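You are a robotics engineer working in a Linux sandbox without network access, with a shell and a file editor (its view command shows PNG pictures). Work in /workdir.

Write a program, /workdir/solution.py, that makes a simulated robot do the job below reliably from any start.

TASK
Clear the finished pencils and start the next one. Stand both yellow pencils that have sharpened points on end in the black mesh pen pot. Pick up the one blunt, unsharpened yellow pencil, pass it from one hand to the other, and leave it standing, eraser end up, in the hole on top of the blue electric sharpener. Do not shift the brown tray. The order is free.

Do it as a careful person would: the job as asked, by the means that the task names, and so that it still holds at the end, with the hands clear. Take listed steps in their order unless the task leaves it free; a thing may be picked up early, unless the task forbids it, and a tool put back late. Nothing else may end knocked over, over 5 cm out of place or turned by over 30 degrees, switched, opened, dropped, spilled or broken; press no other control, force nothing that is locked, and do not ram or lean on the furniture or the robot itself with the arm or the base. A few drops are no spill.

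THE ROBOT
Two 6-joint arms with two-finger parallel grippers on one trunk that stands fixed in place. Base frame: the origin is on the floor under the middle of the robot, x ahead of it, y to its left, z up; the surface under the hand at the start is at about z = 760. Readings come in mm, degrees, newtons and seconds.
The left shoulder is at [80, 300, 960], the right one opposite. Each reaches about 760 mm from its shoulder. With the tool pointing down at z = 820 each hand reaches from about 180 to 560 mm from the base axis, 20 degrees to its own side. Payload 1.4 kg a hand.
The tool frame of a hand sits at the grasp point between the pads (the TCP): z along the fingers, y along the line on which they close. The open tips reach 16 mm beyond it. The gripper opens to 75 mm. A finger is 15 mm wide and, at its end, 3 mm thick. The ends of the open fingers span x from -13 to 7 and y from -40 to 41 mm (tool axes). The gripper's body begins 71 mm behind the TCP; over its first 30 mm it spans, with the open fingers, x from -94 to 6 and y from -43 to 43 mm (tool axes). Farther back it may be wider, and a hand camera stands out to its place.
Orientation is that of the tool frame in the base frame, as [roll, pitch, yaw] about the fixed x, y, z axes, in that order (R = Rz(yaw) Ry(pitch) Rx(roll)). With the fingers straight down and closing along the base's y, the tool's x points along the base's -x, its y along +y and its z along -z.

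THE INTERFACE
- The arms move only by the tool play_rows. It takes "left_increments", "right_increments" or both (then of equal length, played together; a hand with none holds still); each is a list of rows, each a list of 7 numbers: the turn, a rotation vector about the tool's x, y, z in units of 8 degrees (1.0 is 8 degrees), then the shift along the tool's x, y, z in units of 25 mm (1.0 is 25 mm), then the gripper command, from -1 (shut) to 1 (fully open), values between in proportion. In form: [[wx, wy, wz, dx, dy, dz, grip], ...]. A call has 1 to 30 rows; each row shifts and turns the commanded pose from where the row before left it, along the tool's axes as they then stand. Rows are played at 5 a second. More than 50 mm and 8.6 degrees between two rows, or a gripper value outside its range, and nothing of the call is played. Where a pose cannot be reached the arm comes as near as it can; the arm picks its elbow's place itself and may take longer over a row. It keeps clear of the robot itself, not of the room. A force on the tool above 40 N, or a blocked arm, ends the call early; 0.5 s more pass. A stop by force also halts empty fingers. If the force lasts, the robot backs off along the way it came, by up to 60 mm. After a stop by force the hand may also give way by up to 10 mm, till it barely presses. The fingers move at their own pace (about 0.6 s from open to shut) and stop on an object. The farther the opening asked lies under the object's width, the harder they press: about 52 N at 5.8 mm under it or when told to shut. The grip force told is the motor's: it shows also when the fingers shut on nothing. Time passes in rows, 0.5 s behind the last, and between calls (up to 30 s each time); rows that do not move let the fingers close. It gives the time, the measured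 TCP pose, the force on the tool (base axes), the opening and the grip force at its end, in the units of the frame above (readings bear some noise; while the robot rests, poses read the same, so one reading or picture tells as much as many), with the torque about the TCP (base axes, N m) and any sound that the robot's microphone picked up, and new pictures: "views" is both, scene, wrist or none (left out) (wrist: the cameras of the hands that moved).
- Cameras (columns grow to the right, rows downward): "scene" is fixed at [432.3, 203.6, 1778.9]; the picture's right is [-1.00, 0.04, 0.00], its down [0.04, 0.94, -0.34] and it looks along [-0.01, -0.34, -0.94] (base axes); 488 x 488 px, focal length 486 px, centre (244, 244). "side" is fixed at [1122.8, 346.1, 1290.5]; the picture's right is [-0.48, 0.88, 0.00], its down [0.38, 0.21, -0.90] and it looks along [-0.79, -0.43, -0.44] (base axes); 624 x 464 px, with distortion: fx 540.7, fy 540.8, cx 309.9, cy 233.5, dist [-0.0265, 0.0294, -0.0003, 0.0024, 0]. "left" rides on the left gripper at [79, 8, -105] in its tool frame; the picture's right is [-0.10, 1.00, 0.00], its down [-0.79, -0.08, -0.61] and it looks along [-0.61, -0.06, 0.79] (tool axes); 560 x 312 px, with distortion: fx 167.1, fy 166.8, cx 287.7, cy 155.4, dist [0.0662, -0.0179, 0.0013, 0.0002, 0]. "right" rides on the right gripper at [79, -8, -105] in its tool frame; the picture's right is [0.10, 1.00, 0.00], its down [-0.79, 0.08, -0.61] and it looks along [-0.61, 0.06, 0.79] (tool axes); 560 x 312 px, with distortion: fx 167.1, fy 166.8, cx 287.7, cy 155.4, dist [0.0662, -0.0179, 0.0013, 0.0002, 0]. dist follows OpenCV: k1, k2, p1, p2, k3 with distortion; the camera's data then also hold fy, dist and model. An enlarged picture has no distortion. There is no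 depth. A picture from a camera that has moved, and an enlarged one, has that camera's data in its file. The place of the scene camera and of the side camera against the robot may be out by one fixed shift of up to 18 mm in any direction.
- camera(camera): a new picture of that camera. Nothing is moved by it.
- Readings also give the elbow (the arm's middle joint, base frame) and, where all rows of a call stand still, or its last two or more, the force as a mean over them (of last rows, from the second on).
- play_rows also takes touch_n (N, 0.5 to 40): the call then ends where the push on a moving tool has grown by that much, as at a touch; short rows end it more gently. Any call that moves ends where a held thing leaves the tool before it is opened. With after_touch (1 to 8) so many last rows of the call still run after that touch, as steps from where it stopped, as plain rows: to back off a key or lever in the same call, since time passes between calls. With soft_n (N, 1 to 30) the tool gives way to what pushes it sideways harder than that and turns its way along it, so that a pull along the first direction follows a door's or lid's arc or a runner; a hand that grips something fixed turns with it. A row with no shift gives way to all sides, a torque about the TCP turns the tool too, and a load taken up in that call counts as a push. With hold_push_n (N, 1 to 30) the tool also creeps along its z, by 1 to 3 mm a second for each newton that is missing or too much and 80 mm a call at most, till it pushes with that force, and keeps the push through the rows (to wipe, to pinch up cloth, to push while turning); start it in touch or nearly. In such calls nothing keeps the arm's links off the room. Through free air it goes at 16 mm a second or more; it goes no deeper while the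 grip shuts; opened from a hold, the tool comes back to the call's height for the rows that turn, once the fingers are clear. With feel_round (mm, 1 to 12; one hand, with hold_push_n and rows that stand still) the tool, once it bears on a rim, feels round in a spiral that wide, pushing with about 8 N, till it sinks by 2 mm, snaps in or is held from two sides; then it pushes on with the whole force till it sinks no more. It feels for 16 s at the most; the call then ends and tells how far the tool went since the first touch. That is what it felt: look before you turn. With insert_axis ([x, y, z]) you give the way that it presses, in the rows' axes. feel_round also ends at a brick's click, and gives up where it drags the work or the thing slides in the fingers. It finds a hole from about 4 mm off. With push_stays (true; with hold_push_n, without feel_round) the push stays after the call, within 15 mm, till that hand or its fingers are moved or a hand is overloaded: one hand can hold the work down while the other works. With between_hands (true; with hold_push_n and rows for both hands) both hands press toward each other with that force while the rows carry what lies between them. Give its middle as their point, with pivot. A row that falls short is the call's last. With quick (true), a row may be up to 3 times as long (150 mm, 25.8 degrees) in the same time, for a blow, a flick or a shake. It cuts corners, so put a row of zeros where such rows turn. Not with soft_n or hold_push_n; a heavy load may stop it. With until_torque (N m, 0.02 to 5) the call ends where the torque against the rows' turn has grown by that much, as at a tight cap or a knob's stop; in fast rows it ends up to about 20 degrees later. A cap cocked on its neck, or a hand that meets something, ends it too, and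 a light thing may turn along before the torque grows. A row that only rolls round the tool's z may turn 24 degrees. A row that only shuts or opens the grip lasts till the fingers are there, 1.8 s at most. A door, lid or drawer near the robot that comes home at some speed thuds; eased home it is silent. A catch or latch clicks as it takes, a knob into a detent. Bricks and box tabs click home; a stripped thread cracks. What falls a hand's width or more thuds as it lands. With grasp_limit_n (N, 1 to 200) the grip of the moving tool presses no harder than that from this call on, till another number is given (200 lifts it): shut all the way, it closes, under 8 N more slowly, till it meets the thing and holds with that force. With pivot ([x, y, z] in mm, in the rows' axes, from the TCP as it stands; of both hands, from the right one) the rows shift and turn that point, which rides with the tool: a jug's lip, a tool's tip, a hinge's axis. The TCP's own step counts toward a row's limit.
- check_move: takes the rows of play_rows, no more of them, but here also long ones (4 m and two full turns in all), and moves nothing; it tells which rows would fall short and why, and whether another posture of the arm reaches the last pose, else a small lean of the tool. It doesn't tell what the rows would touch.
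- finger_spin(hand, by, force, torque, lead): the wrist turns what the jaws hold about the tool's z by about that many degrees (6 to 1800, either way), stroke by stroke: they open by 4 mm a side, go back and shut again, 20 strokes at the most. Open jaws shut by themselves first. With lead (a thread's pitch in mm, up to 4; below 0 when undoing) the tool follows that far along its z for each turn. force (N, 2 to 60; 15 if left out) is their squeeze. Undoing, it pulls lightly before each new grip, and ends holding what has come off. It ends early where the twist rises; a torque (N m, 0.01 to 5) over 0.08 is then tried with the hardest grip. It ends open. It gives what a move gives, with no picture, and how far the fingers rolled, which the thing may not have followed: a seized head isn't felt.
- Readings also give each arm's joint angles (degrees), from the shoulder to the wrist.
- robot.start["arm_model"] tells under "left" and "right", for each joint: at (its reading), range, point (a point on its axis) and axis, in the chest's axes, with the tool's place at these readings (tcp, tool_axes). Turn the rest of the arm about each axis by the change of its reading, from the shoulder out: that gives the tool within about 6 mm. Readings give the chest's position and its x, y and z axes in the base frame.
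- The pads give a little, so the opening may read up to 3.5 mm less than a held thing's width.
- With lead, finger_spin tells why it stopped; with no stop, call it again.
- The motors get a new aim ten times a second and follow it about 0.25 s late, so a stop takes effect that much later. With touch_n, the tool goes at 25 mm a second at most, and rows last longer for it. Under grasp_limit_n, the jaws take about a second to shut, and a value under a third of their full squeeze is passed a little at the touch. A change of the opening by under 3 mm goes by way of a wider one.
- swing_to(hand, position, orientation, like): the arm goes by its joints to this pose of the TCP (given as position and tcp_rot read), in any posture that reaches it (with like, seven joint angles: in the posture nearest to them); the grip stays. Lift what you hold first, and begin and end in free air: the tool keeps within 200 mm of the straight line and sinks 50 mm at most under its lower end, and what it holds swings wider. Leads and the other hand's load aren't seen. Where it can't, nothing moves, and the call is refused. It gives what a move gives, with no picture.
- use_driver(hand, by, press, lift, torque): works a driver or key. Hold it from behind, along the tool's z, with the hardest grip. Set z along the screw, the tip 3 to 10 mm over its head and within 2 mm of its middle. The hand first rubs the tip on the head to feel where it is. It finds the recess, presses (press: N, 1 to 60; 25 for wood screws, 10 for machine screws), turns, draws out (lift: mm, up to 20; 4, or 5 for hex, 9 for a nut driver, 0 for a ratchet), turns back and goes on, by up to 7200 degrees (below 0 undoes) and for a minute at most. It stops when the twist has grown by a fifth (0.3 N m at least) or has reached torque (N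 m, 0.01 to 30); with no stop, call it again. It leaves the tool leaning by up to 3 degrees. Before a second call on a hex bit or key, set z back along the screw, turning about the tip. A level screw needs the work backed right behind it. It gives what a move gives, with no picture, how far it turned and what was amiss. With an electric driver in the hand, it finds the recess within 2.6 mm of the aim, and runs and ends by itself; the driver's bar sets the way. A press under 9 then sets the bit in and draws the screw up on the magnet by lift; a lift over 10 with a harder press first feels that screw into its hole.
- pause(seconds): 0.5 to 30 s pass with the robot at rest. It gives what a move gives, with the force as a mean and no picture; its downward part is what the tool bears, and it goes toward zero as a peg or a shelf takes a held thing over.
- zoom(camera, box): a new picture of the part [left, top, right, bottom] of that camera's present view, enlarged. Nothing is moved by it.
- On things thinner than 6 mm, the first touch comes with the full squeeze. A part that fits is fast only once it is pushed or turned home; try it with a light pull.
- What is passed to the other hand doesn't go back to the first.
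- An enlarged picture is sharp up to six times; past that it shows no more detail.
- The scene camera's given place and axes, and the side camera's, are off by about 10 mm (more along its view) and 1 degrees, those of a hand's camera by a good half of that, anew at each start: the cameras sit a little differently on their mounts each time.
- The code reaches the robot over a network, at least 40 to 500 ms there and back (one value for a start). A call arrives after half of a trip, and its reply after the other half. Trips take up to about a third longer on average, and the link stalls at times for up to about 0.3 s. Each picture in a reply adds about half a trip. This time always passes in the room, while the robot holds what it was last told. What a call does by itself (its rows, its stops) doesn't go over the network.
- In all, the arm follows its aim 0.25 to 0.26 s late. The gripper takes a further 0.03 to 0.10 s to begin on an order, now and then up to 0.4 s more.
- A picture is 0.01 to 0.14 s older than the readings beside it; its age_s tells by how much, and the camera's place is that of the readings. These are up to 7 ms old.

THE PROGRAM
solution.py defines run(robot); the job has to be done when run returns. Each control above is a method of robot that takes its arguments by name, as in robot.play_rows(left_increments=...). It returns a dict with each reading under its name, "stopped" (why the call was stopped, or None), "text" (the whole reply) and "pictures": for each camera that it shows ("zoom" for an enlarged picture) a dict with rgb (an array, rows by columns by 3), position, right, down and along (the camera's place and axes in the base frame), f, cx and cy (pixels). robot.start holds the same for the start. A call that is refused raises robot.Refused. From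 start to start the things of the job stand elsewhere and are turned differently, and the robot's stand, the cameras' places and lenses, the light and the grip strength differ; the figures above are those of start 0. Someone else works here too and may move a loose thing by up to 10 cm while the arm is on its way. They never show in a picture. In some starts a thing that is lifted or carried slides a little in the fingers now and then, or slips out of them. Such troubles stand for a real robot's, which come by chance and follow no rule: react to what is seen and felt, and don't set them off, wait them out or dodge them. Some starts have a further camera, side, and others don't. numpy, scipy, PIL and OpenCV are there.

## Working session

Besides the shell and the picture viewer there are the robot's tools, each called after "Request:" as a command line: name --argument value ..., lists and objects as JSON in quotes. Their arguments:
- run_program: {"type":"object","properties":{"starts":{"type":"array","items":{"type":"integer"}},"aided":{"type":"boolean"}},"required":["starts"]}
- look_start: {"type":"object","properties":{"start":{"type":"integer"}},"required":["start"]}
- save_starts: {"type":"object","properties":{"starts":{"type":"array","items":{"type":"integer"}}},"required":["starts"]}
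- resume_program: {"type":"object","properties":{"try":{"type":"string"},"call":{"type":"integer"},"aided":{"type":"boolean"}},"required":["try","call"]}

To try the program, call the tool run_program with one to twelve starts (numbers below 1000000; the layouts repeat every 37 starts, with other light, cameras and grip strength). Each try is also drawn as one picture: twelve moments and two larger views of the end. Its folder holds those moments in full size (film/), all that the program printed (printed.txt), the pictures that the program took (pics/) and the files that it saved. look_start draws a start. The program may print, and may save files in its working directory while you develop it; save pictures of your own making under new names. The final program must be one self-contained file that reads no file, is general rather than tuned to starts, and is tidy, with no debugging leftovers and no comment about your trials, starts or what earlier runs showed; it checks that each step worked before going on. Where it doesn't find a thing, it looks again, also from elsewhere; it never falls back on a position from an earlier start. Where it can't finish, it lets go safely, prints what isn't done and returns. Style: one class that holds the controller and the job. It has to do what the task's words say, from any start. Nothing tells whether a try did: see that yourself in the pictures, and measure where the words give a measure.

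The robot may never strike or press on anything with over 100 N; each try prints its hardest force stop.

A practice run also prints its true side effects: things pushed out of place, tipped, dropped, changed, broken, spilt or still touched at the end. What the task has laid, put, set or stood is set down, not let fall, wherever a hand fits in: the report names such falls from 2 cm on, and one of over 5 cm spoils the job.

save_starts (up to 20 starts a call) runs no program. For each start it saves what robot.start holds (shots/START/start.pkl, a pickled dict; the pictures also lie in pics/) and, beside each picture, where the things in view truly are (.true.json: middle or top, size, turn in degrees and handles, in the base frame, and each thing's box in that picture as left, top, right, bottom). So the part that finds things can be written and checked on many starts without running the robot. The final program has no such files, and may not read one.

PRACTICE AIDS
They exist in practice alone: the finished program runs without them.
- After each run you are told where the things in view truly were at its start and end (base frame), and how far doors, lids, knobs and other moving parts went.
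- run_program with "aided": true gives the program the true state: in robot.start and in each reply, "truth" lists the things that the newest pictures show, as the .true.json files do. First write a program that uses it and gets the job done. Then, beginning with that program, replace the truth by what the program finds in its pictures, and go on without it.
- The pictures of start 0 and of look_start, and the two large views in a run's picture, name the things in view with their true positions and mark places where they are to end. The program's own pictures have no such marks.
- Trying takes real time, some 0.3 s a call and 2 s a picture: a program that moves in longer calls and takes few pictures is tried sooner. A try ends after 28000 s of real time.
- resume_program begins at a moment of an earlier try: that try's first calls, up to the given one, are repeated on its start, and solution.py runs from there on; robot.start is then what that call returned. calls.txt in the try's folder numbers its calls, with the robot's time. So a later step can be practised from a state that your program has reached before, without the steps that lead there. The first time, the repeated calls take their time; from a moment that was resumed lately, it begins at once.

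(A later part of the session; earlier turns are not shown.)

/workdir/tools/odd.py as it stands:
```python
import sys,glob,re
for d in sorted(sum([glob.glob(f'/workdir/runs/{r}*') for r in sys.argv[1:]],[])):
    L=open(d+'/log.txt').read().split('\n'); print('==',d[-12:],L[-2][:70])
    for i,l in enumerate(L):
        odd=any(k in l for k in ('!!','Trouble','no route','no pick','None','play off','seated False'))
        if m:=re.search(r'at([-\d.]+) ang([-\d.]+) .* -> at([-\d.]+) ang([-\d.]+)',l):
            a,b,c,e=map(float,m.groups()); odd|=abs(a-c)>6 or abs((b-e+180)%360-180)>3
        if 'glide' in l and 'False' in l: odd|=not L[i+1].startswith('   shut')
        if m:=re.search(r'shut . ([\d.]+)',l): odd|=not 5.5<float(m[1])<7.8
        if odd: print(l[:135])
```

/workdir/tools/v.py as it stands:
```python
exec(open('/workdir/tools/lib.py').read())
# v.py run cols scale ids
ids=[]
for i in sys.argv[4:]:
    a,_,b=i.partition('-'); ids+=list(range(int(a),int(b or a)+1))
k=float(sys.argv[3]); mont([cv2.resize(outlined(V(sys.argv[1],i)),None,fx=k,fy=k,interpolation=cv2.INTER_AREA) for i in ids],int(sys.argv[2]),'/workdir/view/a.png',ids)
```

Request:
run_program --starts '[119,120,121,122,123,124,125,126,127,128,129,130]'

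```text
start 119: the program ran to its end; ended at 814 s after 402 calls; force stops 0; side effects: none; picture: runs/016_start119/film.png
truly, at the start (base frame, mm): sharpened pencil middle [597.0, -79.0, 764.0], turned -28.0 degrees; pen pot top [745.0, -42.0, 764.0], turned -95.0 degrees; sharpened pencil middle [634.0, -152.0, 820.0], turned -173.0 degrees; unsharpened pencil middle [644.0, -245.0, 821.0], turned 2.0 degrees; electric sharpener hole top [523.0, 191.0, 872.0], turned -96.0 degrees; steel ruler middle [503.0, -271.0, 780.0], turned -90.0 degrees; shavings bin middle [510.0, 203.0, 859.0], turned -96.0 degrees; sharpener rotor middle [523.0, 191.0, 874.0], turned to -0.0 degrees (shut 0.0, open 360.0); electric pencil sharpener middle [523.0, 191.0, 840.0], turned -96.0 degrees; small barrel plug middle [514.0, 137.0, 781.0], turned -6.0 degrees; eraser middle [460.0, 490.0, 766.0], turned -65.0 degrees; sharpener lead middle [598.0, 272.0, 771.0]; hole punch lever middle [625.0, -338.0, 846.0], turned to -0.0 degrees (shut 0.0, open 16.0); pencil tray middle [635.0, -262.0, 802.0], turned -90.0 degrees; hole punch middle [635.0, -338.0, 807.0], turned -90.0 degrees; extension cord middle [584.0, 181.0, 710.0]
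truly, at the end (base frame, mm): sharpened pencil middle [756.0, -58.0, 842.0], turned 132.0 degrees; pen pot top [745.0, -42.0, 764.0], turned -95.0 degrees; sharpened pencil middle [766.0, -49.0, 845.0], turned -39.0 degrees; unsharpened pencil middle [523.0, 191.0, 967.0], turned 169.0 degrees; electric sharpener hole top [523.0, 191.0, 872.0], turned -96.0 degrees; eraser middle [460.0, 490.0, 766.0], turned -65.0 degrees; thick black cable middle [484.0, -681.0, 753.0]; notepad middle [560.0, 650.0, 764.0], turned -86.0 degrees; hole punch lever middle [625.0, -338.0, 846.0], turned to -0.0 degrees (shut 0.0, open 16.0); steel ruler middle [503.0, -271.0, 780.0], turned -90.0 degrees; sharpener rotor middle [523.0, 191.0, 874.0], turned to -0.0 degrees (shut 0.0, open 360.0); shavings bin middle [510.0, 203.0, 859.0], turned -96.0 degrees
truly, parts that move: sharpener rotor turns from 0 (shut) to 360 (open) degrees: -0 at the start, -0 to -0 on the way, -0 at the end; hole punch lever turns from 0 (shut) to 16 (open) degrees: -0 at the start, -0 to -0 on the way, -0 at the end
Trouble: the fingers missed the pencil.
Done.
[c402 p126 t814 r1438]

start 120: the program ran to its end; ended at 663 s after 362 calls; force stops 0; side effects: none; picture: runs/016_start120/film.png
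truly, at the start (base frame, mm): sharpened pencil middle [540.0, 82.0, 764.0], turned 17.0 degrees; pen pot top [709.0, 81.0, 764.0], turned -101.0 degrees; sharpened pencil middle [634.0, -102.0, 820.0], turned -173.0 degrees; unsharpened pencil middle [644.0, -195.0, 821.0], turned 2.0 degrees; electric sharpener hole top [523.0, 241.0, 872.0], turned -96.0 degrees; shavings bin middle [510.0, 253.0, 859.0], turned -96.0 degrees; sharpener rotor middle [523.0, 241.0, 874.0], turned to -0.0 degrees (shut 0.0, open 360.0); electric pencil sharpener middle [523.0, 241.0, 840.0], turned -96.0 degrees; steel ruler middle [503.0, -221.0, 780.0], turned -90.0 degrees; small barrel plug middle [514.0, 187.0, 781.0], turned -6.0 degrees; hole punch lever middle [625.0, -288.0, 846.0], turned to -0.0 degrees (shut 0.0, open 16.0); sharpener lead middle [598.0, 322.0, 771.0]; hole punch middle [635.0, -288.0, 807.0], turned -90.0 degrees; extension cord middle [584.0, 231.0, 710.0]; pencil tray middle [635.0, -212.0, 802.0], turned -90.0 degrees; eraser middle [460.0, 540.0, 766.0], turned -65.0 degrees
truly, at the end (base frame, mm): sharpened pencil middle [722.0, 95.0, 841.0], turned -132.0 degrees; pen pot top [709.0, 81.0, 764.0], turned -101.0 degrees; sharpened pencil middle [715.0, 102.0, 843.0], turned -135.0 degrees; unsharpened pencil middle [523.0, 241.0, 967.0], turned -153.0 degrees; electric sharpener hole top [523.0, 241.0, 872.0], turned -96.0 degrees; eraser middle [460.0, 540.0, 766.0], turned -65.0 degrees; thick black cable middle [484.0, -631.0, 753.0]; sharpener rotor middle [523.0, 241.0, 874.0], turned to -0.0 degrees (shut 0.0, open 360.0); shavings bin middle [510.0, 253.0, 859.0], turned -96.0 degrees
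truly, parts that move: sharpener rotor turns from 0 (shut) to 360 (open) degrees: -0 at the start, -0 to -0 on the way, -0 at the end; hole punch lever turns from 0 (shut) to 16 (open) degrees: -0 at the start, -0 to -0 on the way, -0 at the end; clamp lever turns from -3 (shut) to 75 (open) degrees: -0.5 at the start, -0.5 to -0.5 on the way, -0.5 at the end
Done.
[c362 p110 t663 r1187]

start 121: the program ran to its end; ended at 539 s after 258 calls; force stops 0; side effects: none; picture: runs/016_start121/film.png
truly, at the start (base frame, mm): sharpened pencil middle [383.0, -75.0, 764.0], turned -121.0 degrees; pen pot top [741.0, -30.0, 764.0], turned -44.0 degrees; sharpened pencil middle [534.0, -202.0, 820.0], turned -173.0 degrees; unsharpened pencil middle [544.0, -295.0, 821.0], turned 2.0 degrees; electric sharpener hole top [423.0, 141.0, 872.0], turned -96.0 degrees; steel ruler middle [403.0, -321.0, 780.0], turned -90.0 degrees; shavings bin middle [410.0, 153.0, 859.0], turned -96.0 degrees; hole punch lever middle [525.0, -388.0, 846.0], turned to -0.0 degrees (shut 0.0, open 16.0); sharpener rotor middle [423.0, 141.0, 874.0], turned to -0.0 degrees (shut 0.0, open 360.0); pencil tray middle [535.0, -312.0, 802.0], turned -90.0 degrees; sharpener lead middle [498.0, 222.0, 771.0]; electric pencil sharpener middle [423.0, 141.0, 840.0], turned -96.0 degrees; eraser middle [360.0, 440.0, 766.0], turned -65.0 degrees; hole punch middle [535.0, -388.0, 807.0], turned -90.0 degrees; small barrel plug middle [414.0, 87.0, 781.0], turned -6.0 degrees; square work board middle [611.0, -351.0, 782.0], turned -89.0 degrees
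truly, at the end (base frame, mm): sharpened pencil middle [757.0, -42.0, 841.0], turned 135.0 degrees; pen pot top [741.0, -30.0, 764.0], turned -44.0 degrees; sharpened pencil middle [751.0, -47.0, 842.0], turned 135.0 degrees; unsharpened pencil middle [423.0, 141.0, 967.0], turned -73.0 degrees; electric sharpener hole top [423.0, 141.0, 872.0], turned -96.0 degrees; eraser middle [360.0, 440.0, 766.0], turned -65.0 degrees; hole punch lever middle [525.0, -387.0, 846.0], turned to -0.0 degrees (shut 0.0, open 16.0); notepad middle [460.0, 600.0, 764.0], turned -86.0 degrees; steel ruler middle [403.0, -321.0, 780.0], turned -90.0 degrees; hole punch middle [535.0, -387.0, 807.0], turned -90.0 degrees; thick black cable middle [384.0, -731.0, 753.0]; pencil tray middle [535.0, -311.0, 802.0], turned -90.0 degrees; marker pen middle [600.0, 400.0, 769.0], turned -10.0 degrees; thick cable connector middle [584.0, -724.0, 788.0], turned 27.0 degrees
truly, parts that move: hole punch lever turns from 0 (shut) to 16 (open) degrees: -0 at the start, -0 to -0 on the way, -0 at the end; sharpener rotor turns from 0 (shut) to 360 (open) degrees: -0 at the start, -0 to -0 on the way, 0 at the end; outlet switch turns from -9 (shut) to 9 (open) degrees: 9 at the start, 9 to 9 on the way, 9 at the end; clamp lever turns from -3 (shut) to 75 (open) degrees: -0.5 at the start, -0.5 to -0.5 on the way, -0.5 at the end
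Done.
[c258 p89 t539 r936]

start 122: the program ran to its end; ended at 778 s after 370 calls; force stops 0; side effects: none; picture: runs/016_start122/film.png
truly, at the start (base frame, mm): sharpened pencil middle [473.0, -156.0, 764.0], turned 179.0 degrees; pen pot top [749.0, -34.0, 764.0], turned 47.0 degrees; sharpened pencil middle [634.0, -202.0, 820.0], turned -173.0 degrees; unsharpened pencil middle [644.0, -295.0, 821.0], turned 2.0 degrees; electric sharpener hole top [523.0, 141.0, 872.0], turned -96.0 degrees; steel ruler middle [503.0, -321.0, 780.0], turned -90.0 degrees; shavings bin middle [510.0, 153.0, 859.0], turned -96.0 degrees; eraser middle [460.0, 440.0, 766.0], turned -65.0 degrees; sharpener rotor middle [523.0, 141.0, 874.0], turned to -0.0 degrees (shut 0.0, open 360.0); electric pencil sharpener middle [523.0, 141.0, 840.0], turned -96.0 degrees; sharpener lead middle [598.0, 222.0, 771.0]; hole punch lever middle [625.0, -388.0, 846.0], turned to -0.0 degrees (shut 0.0, open 16.0); pencil tray middle [635.0, -312.0, 802.0], turned -90.0 degrees; small barrel plug middle [514.0, 87.0, 781.0], turned -6.0 degrees; hole punch middle [635.0, -388.0, 807.0], turned -90.0 degrees; extension cord middle [584.0, 131.0, 710.0]
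truly, at the end (base frame, mm): sharpened pencil middle [764.0, -48.0, 842.0], turned 156.0 degrees; pen pot top [749.0, -34.0, 764.0], turned 47.0 degrees; sharpened pencil middle [769.0, -38.0, 841.0], turned 160.0 degrees; unsharpened pencil middle [523.0, 141.0, 967.0], turned 95.0 degrees; electric sharpener hole top [523.0, 141.0, 872.0], turned -96.0 degrees; eraser middle [460.0, 440.0, 766.0], turned -65.0 degrees; hole punch lever middle [625.0, -388.0, 846.0], turned to -0.0 degrees (shut 0.0, open 16.0); steel ruler middle [503.0, -321.0, 780.0], turned -90.0 degrees; notepad middle [560.0, 600.0, 764.0], turned -86.0 degrees; thick black cable middle [484.0, -731.0, 753.0]; hole punch middle [635.0, -388.0, 807.0], turned -90.0 degrees
truly, parts that move: sharpener rotor turns from 0 (shut) to 360 (open) degrees: -0 at the start, -0 to 5857 on the way, 5857 at the end; hole punch lever turns from 0 (shut) to 16 (open) degrees: -0 at the start, -0 to -0 on the way, -0 at the end; clamp lever turns from -3 (shut) to 75 (open) degrees: -0.5 at the start, -0.5 to -0.5 on the way, -0.5 at the end
Done.
[c370 p110 t778 r1327]

start 123: the program ran to its end; ended at 610 s after 259 calls; force stops 0; side effects: none; picture: runs/016_start123/film.png
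truly, at the start (base frame, mm): sharpened pencil middle [418.0, -130.0, 764.0], turned -23.0 degrees; pen pot top [615.0, -21.0, 764.0], turned 73.0 degrees; sharpened pencil middle [534.0, -202.0, 820.0], turned -173.0 degrees; unsharpened pencil middle [544.0, -295.0, 821.0], turned 2.0 degrees; electric sharpener hole top [423.0, 141.0, 872.0], turned -96.0 degrees; steel ruler middle [403.0, -321.0, 780.0], turned -90.0 degrees; shavings bin middle [410.0, 153.0, 859.0], turned -96.0 degrees; hole punch lever middle [525.0, -388.0, 846.0], turned to -0.0 degrees (shut 0.0, open 16.0); pencil tray middle [535.0, -312.0, 802.0], turned -90.0 degrees; sharpener rotor middle [423.0, 141.0, 874.0], turned to -0.0 degrees (shut 0.0, open 360.0); sharpener lead middle [498.0, 222.0, 771.0]; electric pencil sharpener middle [423.0, 141.0, 840.0], turned -96.0 degrees; eraser middle [360.0, 440.0, 766.0], turned -65.0 degrees; hole punch middle [535.0, -388.0, 807.0], turned -90.0 degrees; small barrel plug middle [414.0, 87.0, 781.0], turned -6.0 degrees; square work board middle [611.0, -351.0, 782.0], turned -89.0 degrees
truly, at the end (base frame, mm): sharpened pencil middle [602.0, -36.0, 841.0], turned 40.0 degrees; pen pot top [615.0, -21.0, 764.0], turned 73.0 degrees; sharpened pencil middle [635.0, -18.0, 842.0], turned 171.0 degrees; unsharpened pencil middle [423.0, 141.0, 967.0], turned -123.0 degrees; electric sharpener hole top [423.0, 141.0, 872.0], turned -96.0 degrees; hole punch lever middle [525.0, -388.0, 846.0], turned to -0.0 degrees (shut 0.0, open 16.0); eraser middle [360.0, 440.0, 766.0], turned -65.0 degrees; notepad middle [460.0, 600.0, 764.0], turned -86.0 degrees; steel ruler middle [403.0, -321.0, 780.0], turned -90.0 degrees; hole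 punch middle [535.0, -388.0, 807.0], turned -90.0 degrees; thick black cable middle [384.0, -731.0, 753.0]; pencil tray middle [535.0, -312.0, 802.0], turned -90.0 degrees; thick cable connector middle [584.0, -724.0, 788.0], turned 27.0 degrees
truly, parts that move: hole punch lever turns from 0 (shut) to 16 (open) degrees: -0 at the start, -0 to -0 on the way, -0 at the end; sharpener rotor turns from 0 (shut) to 360 (open) degrees: -0 at the start, -0 to -0 on the way, -0 at the end; outlet switch turns from -9 (shut) to 9 (open) degrees: 9 at the start, 9 to 9 on the way, 9 at the end; clamp lever turns from -3 (shut) to 75 (open) degrees: -0.5 at the start, -0.5 to -0.5 on the way, -0.5 at the end
Done.
[c259 p89 t609 r1024]

start 124: the program ran to its end; ended at 483 s after 263 calls; force stops 0; side effects: none; picture: runs/016_start124/film.png
truly, at the start (base frame, mm): sharpened pencil middle [388.0, -37.0, 764.0], turned 26.0 degrees; pen pot top [722.0, -34.0, 764.0], turned -4.0 degrees; sharpened pencil middle [534.0, -152.0, 820.0], turned -173.0 degrees; unsharpened pencil middle [544.0, -245.0, 821.0], turned 2.0 degrees; electric sharpener hole top [423.0, 191.0, 872.0], turned -96.0 degrees; shavings bin middle [410.0, 203.0, 859.0], turned -96.0 degrees; steel ruler middle [403.0, -271.0, 780.0], turned -90.0 degrees; sharpener rotor middle [423.0, 191.0, 874.0], turned to -0.0 degrees (shut 0.0, open 360.0); electric pencil sharpener middle [423.0, 191.0, 840.0], turned -96.0 degrees; hole punch lever middle [525.0, -338.0, 846.0], turned to -0.0 degrees (shut 0.0, open 16.0); sharpener lead middle [498.0, 272.0, 771.0]; pencil tray middle [535.0, -262.0, 802.0], turned -90.0 degrees; hole punch middle [535.0, -338.0,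 807.0], turned -90.0 degrees; small barrel plug middle [414.0, 137.0, 781.0], turned -6.0 degrees; eraser middle [360.0, 490.0, 766.0], turned -65.0 degrees; extension cord middle [484.0, 181.0, 710.0]
truly, at the end (base frame, mm): sharpened pencil middle [739.0, -48.0, 844.0], turned -25.0 degrees; pen pot top [722.0, -34.0, 764.0], turned -4.0 degrees; sharpened pencil middle [742.0, -34.0, 842.0], turned 164.0 degrees; unsharpened pencil middle [424.0, 191.0, 967.0], turned -105.0 degrees; electric sharpener hole top [423.0, 191.0, 872.0], turned -96.0 degrees; eraser middle [360.0, 490.0, 766.0], turned -65.0 degrees; hole punch lever middle [525.0, -337.0, 846.0], turned to -0.0 degrees (shut 0.0, open 16.0); notepad middle [460.0, 650.0, 764.0], turned -86.0 degrees; thick black cable middle [384.0, -681.0, 753.0]; hole punch middle [535.0, -337.0, 807.0], turned -90.0 degrees; steel ruler middle [403.0, -271.0, 780.0], turned -90.0 degrees; shavings bin middle [410.0, 203.0, 859.0], turned -96.0 degrees; thick cable connector middle [584.0, -674.0, 788.0], turned 27.0 degrees; marker pen middle [600.0, 450.0, 769.0], turned -10.0 degrees; sharpener lead middle [498.0, 272.0, 771.0]; electric pencil sharpener middle [423.0, 191.0, 840.0], turned -96.0 degrees
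truly, parts that move: sharpener rotor turns from 0 (shut) to 360 (open) degrees: -0 at the start, -0 to -0 on the way, -0 at the end; hole punch lever turns from 0 (shut) to 16 (open) degrees: -0 at the start, -0 to -0 on the way, -0 at the end; clamp lever turns from -3 (shut) to 75 (open) degrees: -0.5 at the start, -0.5 to -0.5 on the way, -0.5 at the end
Done.
[c263 p90 t483 r891]

start 125: the program ran to its end; ended at 662 s after 277 calls; force stops 0; side effects: none; picture: runs/016_start125/film.png
truly, at the start (base frame, mm): sharpened pencil middle [408.0, -25.0, 764.0], turned -25.0 degrees; pen pot top [620.0, -53.0, 764.0], turned 116.0 degrees; sharpened pencil middle [534.0, -202.0, 820.0], turned -173.0 degrees; unsharpened pencil middle [544.0, -295.0, 821.0], turned 2.0 degrees; electric sharpener hole top [423.0, 141.0, 872.0], turned -96.0 degrees; steel ruler middle [403.0, -321.0, 780.0], turned -90.0 degrees; shavings bin middle [410.0, 153.0, 859.0], turned -96.0 degrees; sharpener rotor middle [423.0, 141.0, 874.0], turned to -0.0 degrees (shut 0.0, open 360.0); hole punch lever middle [525.0, -388.0, 846.0], turned to -0.0 degrees (shut 0.0, open 16.0); pencil tray middle [535.0, -312.0, 802.0], turned -90.0 degrees; sharpener lead middle [498.0, 222.0, 771.0]; electric pencil sharpener middle [423.0, 141.0, 840.0], turned -96.0 degrees; hole punch middle [535.0, -388.0, 807.0], turned -90.0 degrees; eraser middle [360.0, 440.0, 766.0], turned -65.0 degrees; small barrel plug middle [414.0, 87.0, 781.0], turned -6.0 degrees; square work board middle [611.0, -351.0, 782.0], turned -89.0 degrees
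truly, at the end (base frame, mm): sharpened pencil middle [640.0, -48.0, 844.0], turned 6.0 degrees; pen pot top [620.0, -53.0, 764.0], turned 116.0 degrees; sharpened pencil middle [602.0, -41.0, 844.0], turned 129.0 degrees; unsharpened pencil middle [424.0, 141.0, 967.0], turned -1.0 degrees; electric sharpener hole top [423.0, 141.0, 872.0], turned -96.0 degrees; hole punch lever middle [525.0, -387.0, 846.0], turned to -0.0 degrees (shut 0.0, open 16.0); notepad middle [460.0, 600.0, 764.0], turned -86.0 degrees; steel ruler middle [403.0, -321.0, 780.0], turned -90.0 degrees; hole punch middle [535.0, -387.0, 807.0], turned -90.0 degrees; thick black cable middle [384.0, -731.0, 753.0]; pencil tray middle [535.0, -311.0, 802.0], turned -90.0 degrees; marker pen middle [600.0, 400.0, 769.0], turned -10.0 degrees; thick cable connector middle [584.0, -724.0, 788.0], turned 27.0 degrees
truly, parts that move: sharpener rotor turns from 0 (shut) to 360 (open) degrees: -0 at the start, -0 to -0 on the way, -0 at the end; hole punch lever turns from 0 (shut) to 16 (open) degrees: -0 at the start, -0 to -0 on the way, -0 at the end; outlet switch turns from -9 (shut) to 9 (open) degrees: 9 at the start, 9 to 9 on the way, 9 at the end; clamp lever turns from -3 (shut) to 75 (open) degrees: -0.5 at the start, -0.5 to -0.5 on the way, -0.5 at the end
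Done.
[c277 p95 t662 r1147]

start 126: the program ran to its end; ended at 637 s after 348 calls; force stops 0; side effects: none; picture: runs/016_start126/film.png
truly, at the start (base frame, mm): sharpened pencil middle [434.0, -96.0, 764.0], turned -142.0 degrees; pen pot top [675.0, -22.0, 764.0], turned 68.0 degrees; sharpened pencil middle [584.0, -202.0, 820.0], turned -173.0 degrees; unsharpened pencil middle [594.0, -295.0, 821.0], turned 2.0 degrees; electric sharpener hole top [473.0, 141.0, 872.0], turned -96.0 degrees; steel ruler middle [453.0, -321.0, 780.0], turned -90.0 degrees; shavings bin middle [460.0, 153.0, 859.0], turned -96.0 degrees; sharpener rotor middle [473.0, 141.0, 874.0], turned to -0.0 degrees (shut 0.0, open 360.0); eraser middle [410.0, 440.0, 766.0], turned -65.0 degrees; electric pencil sharpener middle [473.0, 141.0, 840.0], turned -96.0 degrees; hole punch lever middle [575.0, -388.0, 846.0], turned to -0.0 degrees (shut 0.0, open 16.0); sharpener lead middle [548.0, 222.0, 771.0]; pencil tray middle [585.0, -312.0, 802.0], turned -90.0 degrees; hole punch middle [585.0, -388.0, 807.0], turned -90.0 degrees; small barrel plug middle [464.0, 87.0, 781.0], turned -6.0 degrees; extension cord middle [534.0, 131.0, 710.0]
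truly, at the end (base frame, mm): sharpened pencil middle [694.0, -17.0, 841.0], turned -171.0 degrees; sharpened pencil middle [695.0, -25.0, 842.0], turned -170.0 degrees; unsharpened pencil middle [473.0, 141.0, 967.0], turned -128.0 degrees; electric sharpener hole top [473.0, 141.0, 872.0], turned -96.0 degrees; eraser middle [410.0, 440.0, 766.0], turned -65.0 degrees; hole punch lever middle [575.0, -388.0, 846.0], turned to -0.0 degrees (shut 0.0, open 16.0); notepad middle [510.0, 600.0, 764.0], turned -86.0 degrees; steel ruler middle [453.0, -321.0, 780.0], turned -90.0 degrees; thick black cable middle [434.0, -731.0, 753.0]; hole punch middle [585.0, -388.0, 807.0], turned -90.0 degrees; pencil tray middle [585.0, -312.0, 802.0], turned -90.0 degrees
truly, parts that move: sharpener rotor turns from 0 (shut) to 360 (open) degrees: -0 at the start, -0 to -0 on the way, -0 at the end; hole punch lever turns from 0 (shut) to 16 (open) degrees: -0 at the start, -0 to -0 on the way, -0 at the end; clamp lever turns from -3 (shut) to 75 (open) degrees: -0.5 at the start, -0.5 to -0.5 on the way, -0.5 at the end
Done.
[c348 p101 t637 r1134]

start 127: the program ran to its end; ended at 549 s after 283 calls; force stops 0; side effects: none; picture: runs/016_start127/film.png
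truly, at the start (base frame, mm): sharpened pencil middle [461.0, 6.0, 764.0], turned 136.0 degrees; pen pot top [615.0, 64.0, 764.0], turned 65.0 degrees; sharpened pencil middle [584.0, -102.0, 820.0], turned -173.0 degrees; unsharpened pencil middle [594.0, -195.0, 821.0], turned 2.0 degrees; electric sharpener hole top [473.0, 241.0, 872.0], turned -96.0 degrees; steel ruler middle [453.0, -221.0, 780.0], turned -90.0 degrees; shavings bin middle [460.0, 253.0, 859.0], turned -96.0 degrees; sharpener rotor middle [473.0, 241.0, 874.0], turned to -0.0 degrees (shut 0.0, open 360.0); hole punch lever middle [575.0, -288.0, 846.0], turned to -0.0 degrees (shut 0.0, open 16.0); electric pencil sharpener middle [473.0, 241.0, 840.0], turned -96.0 degrees; hole punch middle [585.0, -288.0, 807.0], turned -90.0 degrees; small barrel plug middle [464.0, 187.0, 781.0], turned -6.0 degrees; pencil tray middle [585.0, -212.0, 802.0], turned -90.0 degrees; sharpener lead middle [548.0, 322.0, 771.0]; square work board middle [661.0, -251.0, 782.0], turned -89.0 degrees; eraser middle [410.0, 540.0, 766.0], turned -65.0 degrees
truly, at the end (base frame, mm): sharpened pencil middle [636.0, 68.0, 843.0], turned 7.0 degrees; pen pot top [615.0, 64.0, 764.0], turned 65.0 degrees; sharpened pencil middle [594.0, 71.0, 844.0], turned 142.0 degrees; unsharpened pencil middle [473.0, 241.0, 967.0], turned 159.0 degrees; electric sharpener hole top [473.0, 241.0, 872.0], turned -96.0 degrees; eraser middle [410.0, 540.0, 766.0], turned -65.0 degrees; thick black cable middle [434.0, -631.0, 753.0]; shavings bin middle [460.0, 253.0, 859.0], turned -96.0 degrees; notepad middle [510.0, 700.0, 764.0], turned -86.0 degrees; hole punch lever middle [575.0, -287.0, 846.0], turned to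 -0.0 degrees (shut 0.0, open 16.0); electric pencil sharpener middle [473.0, 241.0, 840.0], turned -96.0 degrees; sharpener lead middle [548.0, 322.0, 771.0]; thin black lead middle [423.0, -753.0, 727.0]; thick cable connector middle [634.0, -624.0, 788.0], turned 27.0 degrees
truly, parts that move: sharpener rotor turns from 0 (shut) to 360 (open) degrees: -0 at the start, -0 to -0 on the way, -0 at the end; hole punch lever turns from 0 (shut) to 16 (open) degrees: -0 at the start, -0 to -0 on the way, -0 at the end
Done.
[c283 p89 t549 r991]

start 128: the program ran to its end; ended at 566 s after 316 calls; force stops 0; side effects: none; picture: runs/016_start128/film.png
truly, at the start (base frame, mm): sharpened pencil middle [442.0, -86.0, 764.0], turned -177.0 degrees; pen pot top [645.0, -34.0, 764.0], turned 59.0 degrees; sharpened pencil middle [584.0, -152.0, 820.0], turned -173.0 degrees; unsharpened pencil middle [594.0, -245.0, 821.0], turned 2.0 degrees; electric sharpener hole top [473.0, 191.0, 872.0], turned -96.0 degrees; steel ruler middle [453.0, -271.0, 780.0], turned -90.0 degrees; shavings bin middle [460.0, 203.0, 859.0], turned -96.0 degrees; electric pencil sharpener middle [473.0, 191.0, 840.0], turned -96.0 degrees; hole punch lever middle [575.0, -338.0, 846.0], turned to -0.0 degrees (shut 0.0, open 16.0); sharpener lead middle [548.0, 272.0, 771.0]; small barrel plug middle [464.0, 137.0, 781.0], turned -6.0 degrees; pencil tray middle [585.0, -262.0, 802.0], turned -90.0 degrees; hole punch middle [585.0, -338.0, 807.0], turned -90.0 degrees; eraser middle [410.0, 490.0, 766.0], turned -65.0 degrees; extension cord middle [534.0, 181.0, 710.0]; square work board middle [661.0, -301.0, 782.0], turned -89.0 degrees
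truly, at the end (base frame, mm): sharpened pencil middle [664.0, -40.0, 841.0], turned 174.0 degrees; pen pot top [645.0, -34.0, 764.0], turned 60.0 degrees; sharpened pencil middle [667.0, -32.0, 844.0], turned -6.0 degrees; unsharpened pencil middle [473.0, 191.0, 967.0], turned -85.0 degrees; electric sharpener hole top [473.0, 191.0, 872.0], turned -96.0 degrees; eraser middle [410.0, 490.0, 766.0], turned -65.0 degrees; thick black cable middle [434.0, -681.0, 753.0]; notepad middle [510.0, 650.0, 764.0], turned -86.0 degrees; hole punch lever middle [575.0, -338.0, 846.0], turned to -0.0 degrees (shut 0.0, open 16.0); shavings bin middle [460.0, 203.0, 859.0], turned -96.0 degrees; steel ruler middle [453.0, -271.0, 780.0], turned -90.0 degrees
truly, parts that move: hole punch lever turns from 0 (shut) to 16 (open) degrees: -0 at the start, -0 to -0 on the way, -0 at the end; sharpener rotor turns from 0 (shut) to 360 (open) degrees: -0 at the start, -0 to -0 on the way, -0 at the end
Done.
[c316 p99 t566 r1019]

start 129: the program ran to its end; ended at 474 s after 263 calls; force stops 0; side effects: none; picture: runs/016_start129/film.png
truly, at the start (base frame, mm): sharpened pencil middle [420.0, 50.0, 764.0], turned 153.0 degrees; pen pot top [608.0, 11.0, 764.0], turned 4.0 degrees; sharpened pencil middle [584.0, -102.0, 820.0], turned -173.0 degrees; unsharpened pencil middle [594.0, -195.0, 821.0], turned 2.0 degrees; electric sharpener hole top [473.0, 241.0, 872.0], turned -96.0 degrees; steel ruler middle [453.0, -221.0, 780.0], turned -90.0 degrees; shavings bin middle [460.0, 253.0, 859.0], turned -96.0 degrees; sharpener rotor middle [473.0, 241.0, 874.0], turned to -0.0 degrees (shut 0.0, open 360.0); hole punch lever middle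 [575.0, -288.0, 846.0], turned to -0.0 degrees (shut 0.0, open 16.0); electric pencil sharpener middle [473.0, 241.0, 840.0], turned -96.0 degrees; hole punch middle [585.0, -288.0, 807.0], turned -90.0 degrees; small barrel plug middle [464.0, 187.0, 781.0], turned -6.0 degrees; pencil tray middle [585.0, -212.0, 802.0], turned -90.0 degrees; sharpener lead middle [548.0, 322.0, 771.0]; eraser middle [410.0, 540.0, 766.0], turned -65.0 degrees; square work board middle [661.0, -251.0, 782.0], turned -89.0 degrees
truly, at the end (base frame, mm): sharpened pencil middle [627.0, 12.0, 841.0], turned -176.0 degrees; pen pot top [608.0, 11.0, 764.0], turned 4.0 degrees; sharpened pencil middle [590.0, -3.0, 844.0], turned -164.0 degrees; unsharpened pencil middle [473.0, 241.0, 967.0], turned 149.0 degrees; electric sharpener hole top [473.0, 241.0, 872.0], turned -96.0 degrees; eraser middle [410.0, 540.0, 766.0], turned -65.0 degrees; thick black cable middle [434.0, -631.0, 753.0]; shavings bin middle [460.0, 253.0, 859.0], turned -96.0 degrees; notepad middle [510.0, 700.0, 764.0], turned -86.0 degrees; electric pencil sharpener middle [473.0, 241.0, 840.0], turned -96.0 degrees; hole punch lever middle [575.0, -287.0, 846.0], turned to -0.0 degrees (shut 0.0, open 16.0); sharpener lead middle [548.0, 322.0, 771.0]; thin black lead middle [423.0, -753.0, 727.0]; thick cable connector middle [634.0, -624.0, 788.0], turned 27.0 degrees
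truly, parts that move: sharpener rotor turns from 0 (shut) to 360 (open) degrees: -0 at the start, -0 to -0 on the way, -0 at the end; hole punch lever turns from 0 (shut) to 16 (open) degrees: -0 at the start, -0 to -0 on the way, -0 at the end
Done.
[c263 p91 t474 r877]

start 130: the program ran to its end; ended at 635 s after 360 calls; force stops 0; side effects: none; picture: runs/016_start130/film.png
truly, at the start (base frame, mm): sharpened pencil middle [549.0, -21.0, 764.0], turned 84.0 degrees; pen pot top [696.0, -4.0, 764.0], turned -63.0 degrees; sharpened pencil middle [584.0, -152.0, 820.0], turned -173.0 degrees; unsharpened pencil middle [594.0, -245.0, 821.0], turned 2.0 degrees; electric sharpener hole top [473.0, 191.0, 872.0], turned -96.0 degrees; shavings bin middle [460.0, 203.0, 859.0], turned -96.0 degrees; steel ruler middle [453.0, -271.0, 780.0], turned -90.0 degrees; sharpener rotor middle [473.0, 191.0, 874.0], turned to -0.0 degrees (shut 0.0, open 360.0); electric pencil sharpener middle [473.0, 191.0, 840.0], turned -96.0 degrees; hole punch lever middle [575.0, -338.0, 846.0], turned to -0.0 degrees (shut 0.0, open 16.0); sharpener lead middle [548.0, 272.0, 771.0]; small barrel plug middle [464.0, 137.0, 781.0], turned -6.0 degrees; pencil tray middle [585.0, -262.0, 802.0], turned -90.0 degrees; hole punch middle [585.0, -338.0, 807.0], turned -90.0 degrees; eraser middle [410.0, 490.0, 766.0], turned -65.0 degrees; extension cord middle [534.0, 181.0, 710.0]
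truly, at the end (base frame, mm): sharpened pencil middle [717.0, -4.0, 843.0], turned -1.0 degrees; pen pot top [696.0, -4.0, 764.0], turned -63.0 degrees; sharpened pencil middle [717.0, -13.0, 845.0], turned 2.0 degrees; unsharpened pencil middle [473.0, 191.0, 967.0], turned 174.0 degrees; electric sharpener hole top [473.0, 191.0, 872.0], turned -96.0 degrees; thick black cable middle [434.0, -681.0, 753.0]; hole punch lever middle [575.0, -337.0, 846.0], turned to -0.0 degrees (shut 0.0, open 16.0); notepad middle [510.0, 650.0, 764.0], turned -86.0 degrees; steel ruler middle [453.0, -271.0, 780.0], turned -90.0 degrees; hole punch middle [585.0, -337.0, 807.0], turned -90.0 degrees; shavings bin middle [460.0, 203.0, 859.0], turned -96.0 degrees
truly, parts that move: sharpener rotor turns from 0 (shut) to 360 (open) degrees: -0 at the start, -0 to -0 on the way, -0 at the end; hole punch lever turns from 0 (shut) to 16 (open) degrees: -0 at the start, -0 to -0 on the way, -0 at the end; clamp lever turns from -3 (shut) to 75 (open) degrees: -0.5 at the start, -0.5 to -0.5 on the way, -0.5 at the end
Done.
[c360 p110 t635 r1142]
```

```bash
cd /workdir; python3 tools/odd.py 016 | cut -c1-150
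```

```text
== 016_start119 [c402 p126 t814 r1438] misses [2.2 0.4 4.6 0.7]
   play off 181 right miss [ 0.4 -0.9 -9. ] 1.1deg F[ 5.   2.5 -2.6] [ 27.2  51.1  68.3 -20.9  26.9  13.7] elbow min 54.4 t: 367.1 left
   grip [85, 86] at135.0 ang0.0 y[0. 0.] dep4.3 -> None
   play off 274 right miss [ 0.3  0.  -9.2] 1.3deg F[ 6.2  4.  -1.9] [ 30.1  56.   61.6 -21.8  29.9   4.6] elbow min 45.7 t: 557.8 left
   shut r 0.4 41.1
Trouble: the fingers missed the pencil.
== 016_start120 [c362 p110 t663 r1187] misses [2.8 0.4 5.1 0.8]
   glide l False 8 miss [ 0.1 -1.1  0.7] 0.1deg F[-3.4  1.4  1.8]
   no route left [-32.7  53.1  47.8  74.2  14.9  66.4] [40. -5. 75. 70. -0. -0.]
   glide r False 7 miss [-0.1  0.8  4.5] 0.2deg F[-0.4 -1.9  6.2]
== 016_start121 [c258 p89 t539 r936] misses [2.4 0.4 4.4 0.8]
== 016_start122 [c370 p110 t778 r1327] misses [2.2 0.4 4.7 0.8]
   play off 171 right miss [ -1.1  -2.1 -10.2] 1.2deg F[ 6.2  2.2 -1.7] [ 23.4  54.3  68.4 -29.7  12.3   8.4] elbow min 53.0 t: 361.3 l
   play off 264 right miss [-0.4 -0.7 -9.5] 0.8deg F[ 5.1  2.9 -2.8] [ 26.8  56.   70.1 -39.6  14.8  -0.3] elbow min 54.6 t: 550.7 left
   grip [101, 102] at86.2 ang7.3 y[ 0.5 -1.3] dep0.6 -> at78.7 ang7.9 y[ 0.2 -0.5] dep0.2
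== 016_start123 [c259 p89 t609 r1024] misses [2.3 0.4 5.1 0.8]
== 016_start124 [c263 p90 t483 r891] misses [2.5 0.4 5.3 0.8]
   play off 110 right miss [ -0.6  -1.2 -11.7] 1.1deg F[ 7.8  2.9 -0.5] [22.2 57.2 33.4  9.8 10.   9.8] elbow min 18.4 t: 204.6 left_po
   play off 164 right miss [-2.9 -1.2 -8.7] 1.1deg F[ 5.1  1.3 -2.5] [ 28.1  54.5  69.7 -28.3  16.2   4.8] elbow min 55.1 t: 298.5 left
   play off 191 right miss [-6.9  4.8 -4.8] 1.1deg F[-4.9  0.3  0. ] [ 13.6  44.3  68.1  60.4 -66.7  99.2] elbow min 36.6 t: 352.3 left
   play off 224 right miss [  3.8   0.7 -11.4] 1.1deg F[4.3 2.9 1.6] [ 29.4  50.4  22.1  41.5 -56.5 -91.6] elbow min 22.1 t: 419.0 left
== 016_start125 [c277 p95 t662 r1147] misses [2.7 0.3 4.6 0.7]
   grip [60, 61] at135.0 ang156.0 y[-0.  0.] dep2.4 -> at143.1 ang157.1 y[-0.3  0.4] dep2.3
   grip [76, 77] at95.0 ang172.0 y[-0.  0.] dep0.3 -> at105.0 ang172.3 y[ 0.3 -0.9] dep-1.2
   grip [78, 79] at105.0 ang172.3 y[ 0.3 -0.9] dep-1.2 -> at97.4 ang172.5 y[ 0.  -0.2] dep0.3
== 016_start126 [c348 p101 t637 r1134] misses [2.1 0.4 4.4 0.7]
   glide r False 10 miss [0.6 0.1 0.6] 0.1deg F[0.5 0.5 3.7]
   play off 206 right miss [  0.2   0.3 -11.4] 1.2deg F[ 3.9  2.3 -1.2] [24.5 48.3 56.5 -9.2 12.5  3.8] elbow min 56.5 t: 388.4 left_po
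   glide l False 14 miss [ 0.7 -0.1 10.9] 0.6deg F[ 2.7 -2.5  1.9]
   glide l False 12 miss [ 0.8 -1.2 12.1] 0.4deg F[ 0.3 -0.1 -0.2]
== 016_start127 [c283 p89 t549 r991] misses [2.6 0.4 4.7 0.7]
   glide l False 16 miss [0.2 0.3 7. ] 0.4deg F[-2.8 -0.5  3.6]
== 016_start128 [c316 p99 t566 r1019] misses [3.1 0.4 5.4 0.8]
   glide r False 11 miss [ 0.6 -0.   0.6] 0.2deg F[-4.9 -3.9  3.6]
== 016_start129 [c263 p91 t474 r877] misses [2.3 0.5 4.9 0.7]
   grip [60, 61] at135.0 ang148.0 y[-0.  0.] dep3.1 -> at135.6 ang152.0 y[2.  0.7] dep8.2
== 016_start130 [c360 p110 t635 r1142] misses [2.9 0.5 6.3 1. ]
   play off 105 right miss [3.3 1.5 9.4] 0.6deg F[4.3 1.5 0.1] [ 23.9  67.6  31.5  73.5 -13.8 -58.6] elbow min 31.5 t: 192.7 left_posit
   play off 155 right miss [ 5.4  4.2 12.2] 1.1deg F[-4.9 -3.3  0.3] [35.6 68.  31.  74.1 -1.  -4.2] elbow min 31.0 t: 265.4 left_posit
   play off 157 right miss [ -4.9  -2.5 -13.6] 1.7deg F[ 0.4  0.  -2.6] [35.4 59.7 34.5 78.9 -1.  -4.3] elbow min 33.5 t: 269.3 left_po
   glide r False 7 miss [0.7 1.5 2.6] 0.5deg F[0.9 0.3 4.1]
   play off 325 right miss [  2.3  -0.9 -12.7] 1.2deg F[3.3 1.9 1.2] [ 33.8  14.3  98.4 -24.5 -24.4 -70.1] elbow min 89.2 t: 571.3 left
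```

```bash
cd /workdir; sed -n '/hand_over/,$p' runs/016_start122/log.txt | cut -c1-170; grep -B6 -A8 Trouble runs/016_start119/log.txt | cut -c1-200
```

```text
[c292 p93 t606 r1010] hand_over
   grip [94, 95] at145.0 ang164.0 y[-0.  0.] dep1.4 -> at144.7 ang164.1 y[-0.7 -0.1] dep1.3
   grip [96, 97, 98] at144.7 ang164.1 y[-0.7 -0.1] dep1.3 -> at144.5 ang163.8 y[-0.2  0.4] dep1.1
   glide l True 11 miss [-0.8  0.1 -0.1] 0.2deg F[-2.9  2.8  0.7]
   shut l 6.0 56.1
[c315 p98 t649 r1087] put_in_sharpener
   grip [99, 100] at85.0 ang8.0 y[0. 0.] dep0.3 -> at86.2 ang7.3 y[ 0.5 -1.3] dep0.6
   grip [101, 102] at86.2 ang7.3 y[ 0.5 -1.3] dep0.6 -> at78.7 ang7.9 y[ 0.2 -0.5] dep0.2
   glide l True 24 miss [0.2 1.1 0.1] 0.3deg F[0.2 0.7 3.5]
   confirm 104 [-0.3 -0.1 -0.8]
[c356 p104 t729 r1258] look_round
   potted 108 [71, -41, 61, -32, 8, -91] [78, -25, 62, -28, 12, -91]
   seated 110 True
   pot [747.2 -34.5 855.6  41.4] shp [519.7 141.7 921.   84.1] potted 2 lying
Done.
[c370 p110 t778 r1327] misses [2.2 0.4 4.7 0.8]
   potted 96 [53, -63, 59, -24, 24, -91] [68, -45, 61, -20, 28, -91]
   pot [740.2 -41.6 856.9  41.5] shp [516.9 192.1 920.9  83.9] potted 2 lying B[539, -248, 824, 729, -240, 820]
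[c281 p96 t569 r1012] pick_up
   pick right at145.0 ang164.0 y[-0.  0.] dep1.4 roll -14.0 merit 6.8 [ 729. -240.  820.] 
   glide r False 6 miss [-3.9  1.6 13. ] 0.1deg F[2.3 1.2 1.2]
   shut r 0.4 41.1
Trouble: the fingers missed the pencil.
[c292 p98 t593 r1037] look_round
   potted 102 [53, -63, 59, -24, 24, -91] [68, -45, 61, -20, 28, -91]
   pot [740.2 -41.6 856.9  41.5] shp [516.9 192.1 920.9  84. ] potted 2 lying B[544, -249, 823, 734, -239, 820]
[c308 p107 t635 r1096] pick_up
   pick right at85.0 ang148.0 y[-0.  0.] dep3.1 roll -14.0 merit 5.3 [ 734. -239.  820.] 
   glide r True 13 miss [-0.  -0.1 -1. ] 0.2deg F[-11.6  -2.5  -0.6]
   shut r 6.6 54.3
[c327 p109 t664 r1134] hand_over
```

```bash
cd /workdir; sed -n '281,293p' runs/016_start119/calls.txt | cut -c1-330; python3 tools/v.py 016_start122 2 0.9 99 100 101 102
```

```text
281 573.7 s zoom
282 580.5 s play_rows
283 580.7 s zoom
284 581.1 s zoom
285 583.7 s play_rows
286 585.0 s play_rows
287 586.6 s play_rows
288 587.8 s play_rows
289 588.9 s play_rows
290 590.1 s play_rows
291 591.6 s play_rows
292 593.4 s play_rows
293 595.2 s play_rows
```

View /workdir/view/a.png

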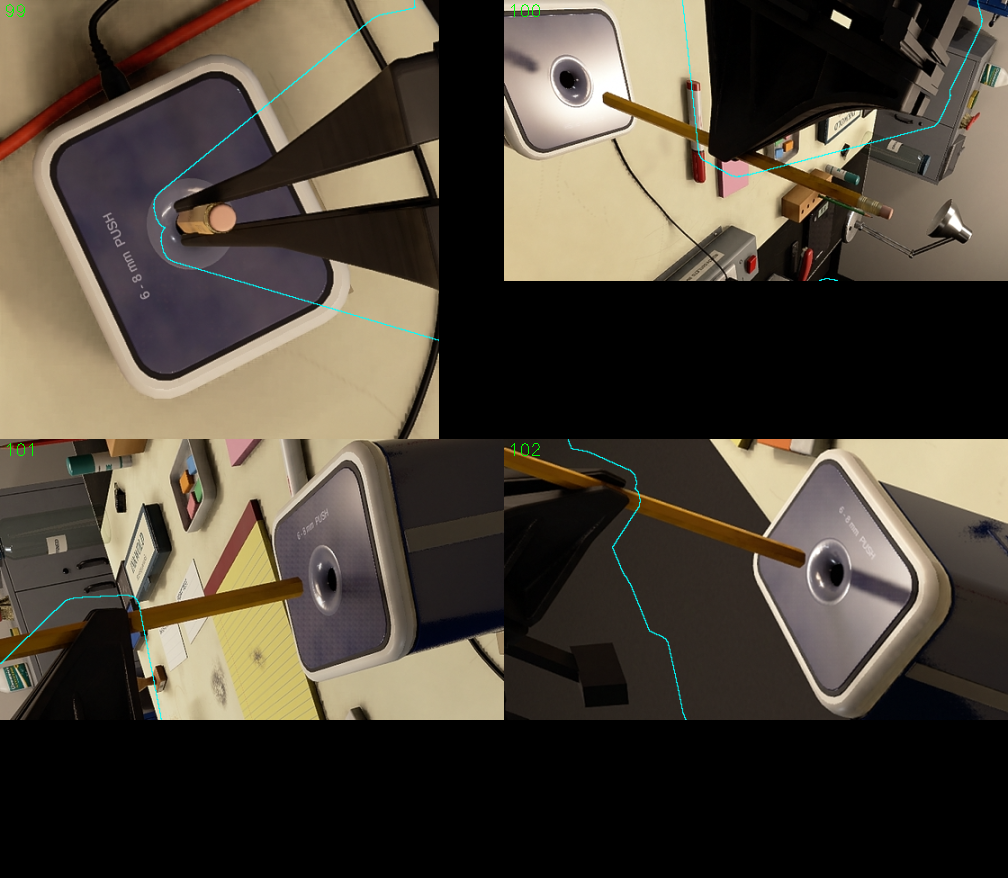

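```bash
cd /workdir; cat tools/g.py; cat tools/t11.py | head -30; ls runs/016_start122/v | grep g
```

```text
exec(open('/workdir/tools/lib.py').read())
# g.py run viewid... : replay held_pencil and draw
def pdesc(g): return f"at{(g[:3,3]-PAD)@g[:3,0]:.1f} ang{np.degrees(np.arctan2(g[2,0],g[0,0])):.1f} y{apply(g,SHAFT)[:,1]} dep{(g[:3,3]-PAD)@g[:3,2]:.1f}"
def grips(run):
    return sorted([(pickle.load(open(f,'rb'))+(None,))[:5] for f in glob.glob(rundir(run)+'/v/g*.pkl')],key=lambda g:g[0])
def others(run,i):
    d=rundir(run); s=[s for s in (S(d,n) for n in sorted(int(x[len(d)+2:-4]) for x in glob.glob(d+'/s*.pkl'))) if s.pics<i][-1]
    return [p.ends for p in s.lying]+s.potted
def desc(tool,e): return pdesc(inverse(tool)@frame(direction(e),tool[:3,1],e[1]))
if __name__=='__main__':
    ims=[];lab=[]
    for a in sys.argv[1:]:
        run,i=a.split(':')
        for ids,tool,ends,blunt,oth in grips(run):
            if ids[-1]!=int(i): continue
            vs=[hiding(V(run,k),others(run,ids[0]) if oth is None else oth) for k in ids]; e=held_pencil(vs,tool,ends,blunt)
            print(a,desc(tool,ends),'->',None if e is None else desc(tool,e))
            if e is None: e=ends
            for v,k in zip(vs,ids):
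                im=outlined(v); p=paint_of(e,blunt); poly(im,pixels(v,p+5*unit(np.cross(direction(p),p[0]-eye(v)))))
                t=trace_paint(v,p,4.)
                if t:
                    print('   ',k,v.camera,((t[0]-p)@direction(p)).round(1),t[1])
                    for q,s in zip(*t): cv2.circle(im,tuple(pixels(v,q).astype(int)),4,(255,0,0) if s else (0,0,255),1)
                ims.append(cv2.resize(im,None,fx=.8,fy=.8,interpolation=cv2.INTER_AREA)); lab.append(f'{run[-3:]}:{k}')
    mont(ims,4,'/workdir/view/a.png',lab)
__name__='x'
exec(open('/workdir/tools/g.py').read())
import re
def cases(runs):
    for d in runs:
        planned=None
        for ids,tool,ends,blunt,oth in grips(d):
            g=inverse(tool)@frame(direction(ends),tool[:3,1],ends[1]); at=(g[:3,3]-PAD)@g[:3,0]
            if abs(at-round(at))<1e-3: planned=g
            yield d,ids,tool,apply(tool@planned,SHAFT),blunt
if len(sys.argv)>1 and sys.argv[1]=='prof':
    rows=[]
    for d,ids,tool,ends,blunt in cases(sorted(glob.glob('/workdir/runs/014*'))):
        vs=[V(d,k) for k in ids]; e=held_pencil(vs,tool,ends,blunt)
        if e is None: continue
        u=direction(e); e=e+((ends-e).mean(0)@u)*u
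        for v in vs:
            t=trace_paint(v,paint_of(e,blunt),4.)
            if t is None: continue
            w=direction(t[0]); o=t[0][0]+((e[0]-t[0][0])@w)*w
            pts=o+np.outer(np.arange(-15,206),w); ac=unit(np.cross(w,o-eye(v)))
            col=np.mean([sample(v.rgb,pixels(v,pts+k*ac)) for k in(-1.5,0,1.5)],0); col[~visible(v,pts)]=(0,255,255)
            rows.append((v.camera,blunt,col,f'{d[-3:]}:{v.id}'))
    pickle.dump(rows,open('/workdir/view/prof.pkl','wb'))
else:
    out=[]
    for d,ids,tool,ends,blunt in cases(sorted(sum([glob.glob(f'/workdir/runs/{r}*') for r in sys.argv[2:]],[]))):
        o=others(d,ids[0]); vs=[hiding(V(d,k),o) for k in ids]; e=held_pencil(vs,tool,ends,blunt)
        if e is None: print(d[-3:],ids,None); continue
        u=direction(ends); m=(e-ends); out.append((m[1]@u,norm(np.cross(m,u)).max()))
g112.pkl
g163.pkl
g205.pkl
g256.pkl
g296.pkl
g300.pkl
g321.pkl
g327.pkl
```

```bash
cd /workdir; python3 tools/g.py 016_start122:102 016_start125:61 016_start125:77 016_start125:79 016_start119:86
```

```text
016_start122:102 at86.2 ang7.3 y[ 0.5 -1.3] dep0.6 -> at78.7 ang7.9 y[ 0.2 -0.5] dep0.2
    101 right [103. -22.] [False, False]
    102 right [105.  -1.] [False, True]
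016_start125:61 at135.0 ang156.0 y[0. 0.] dep-2.4 -> at143.1 ang157.1 y[-0.3  0.4] dep-2.3
    61 left [36.5 -0.5] [False, True]
016_start125:77 at95.0 ang172.0 y[0. 0.] dep-0.3 -> at105.0 ang172.3 y[ 0.3 -0.9] dep1.2
    77 left [81. -0.] [False, True]
016_start125:79 at105.0 ang172.3 y[ 0.3 -0.9] dep1.2 -> at97.4 ang172.5 y[ 0.  -0.2] dep-0.3
    79 left [0. 1.] [True, True]
016_start119:86 at135.0 ang0.0 y[0. 0.] dep4.3 -> None
    86 left [49.5  0.5] [False, False]
```

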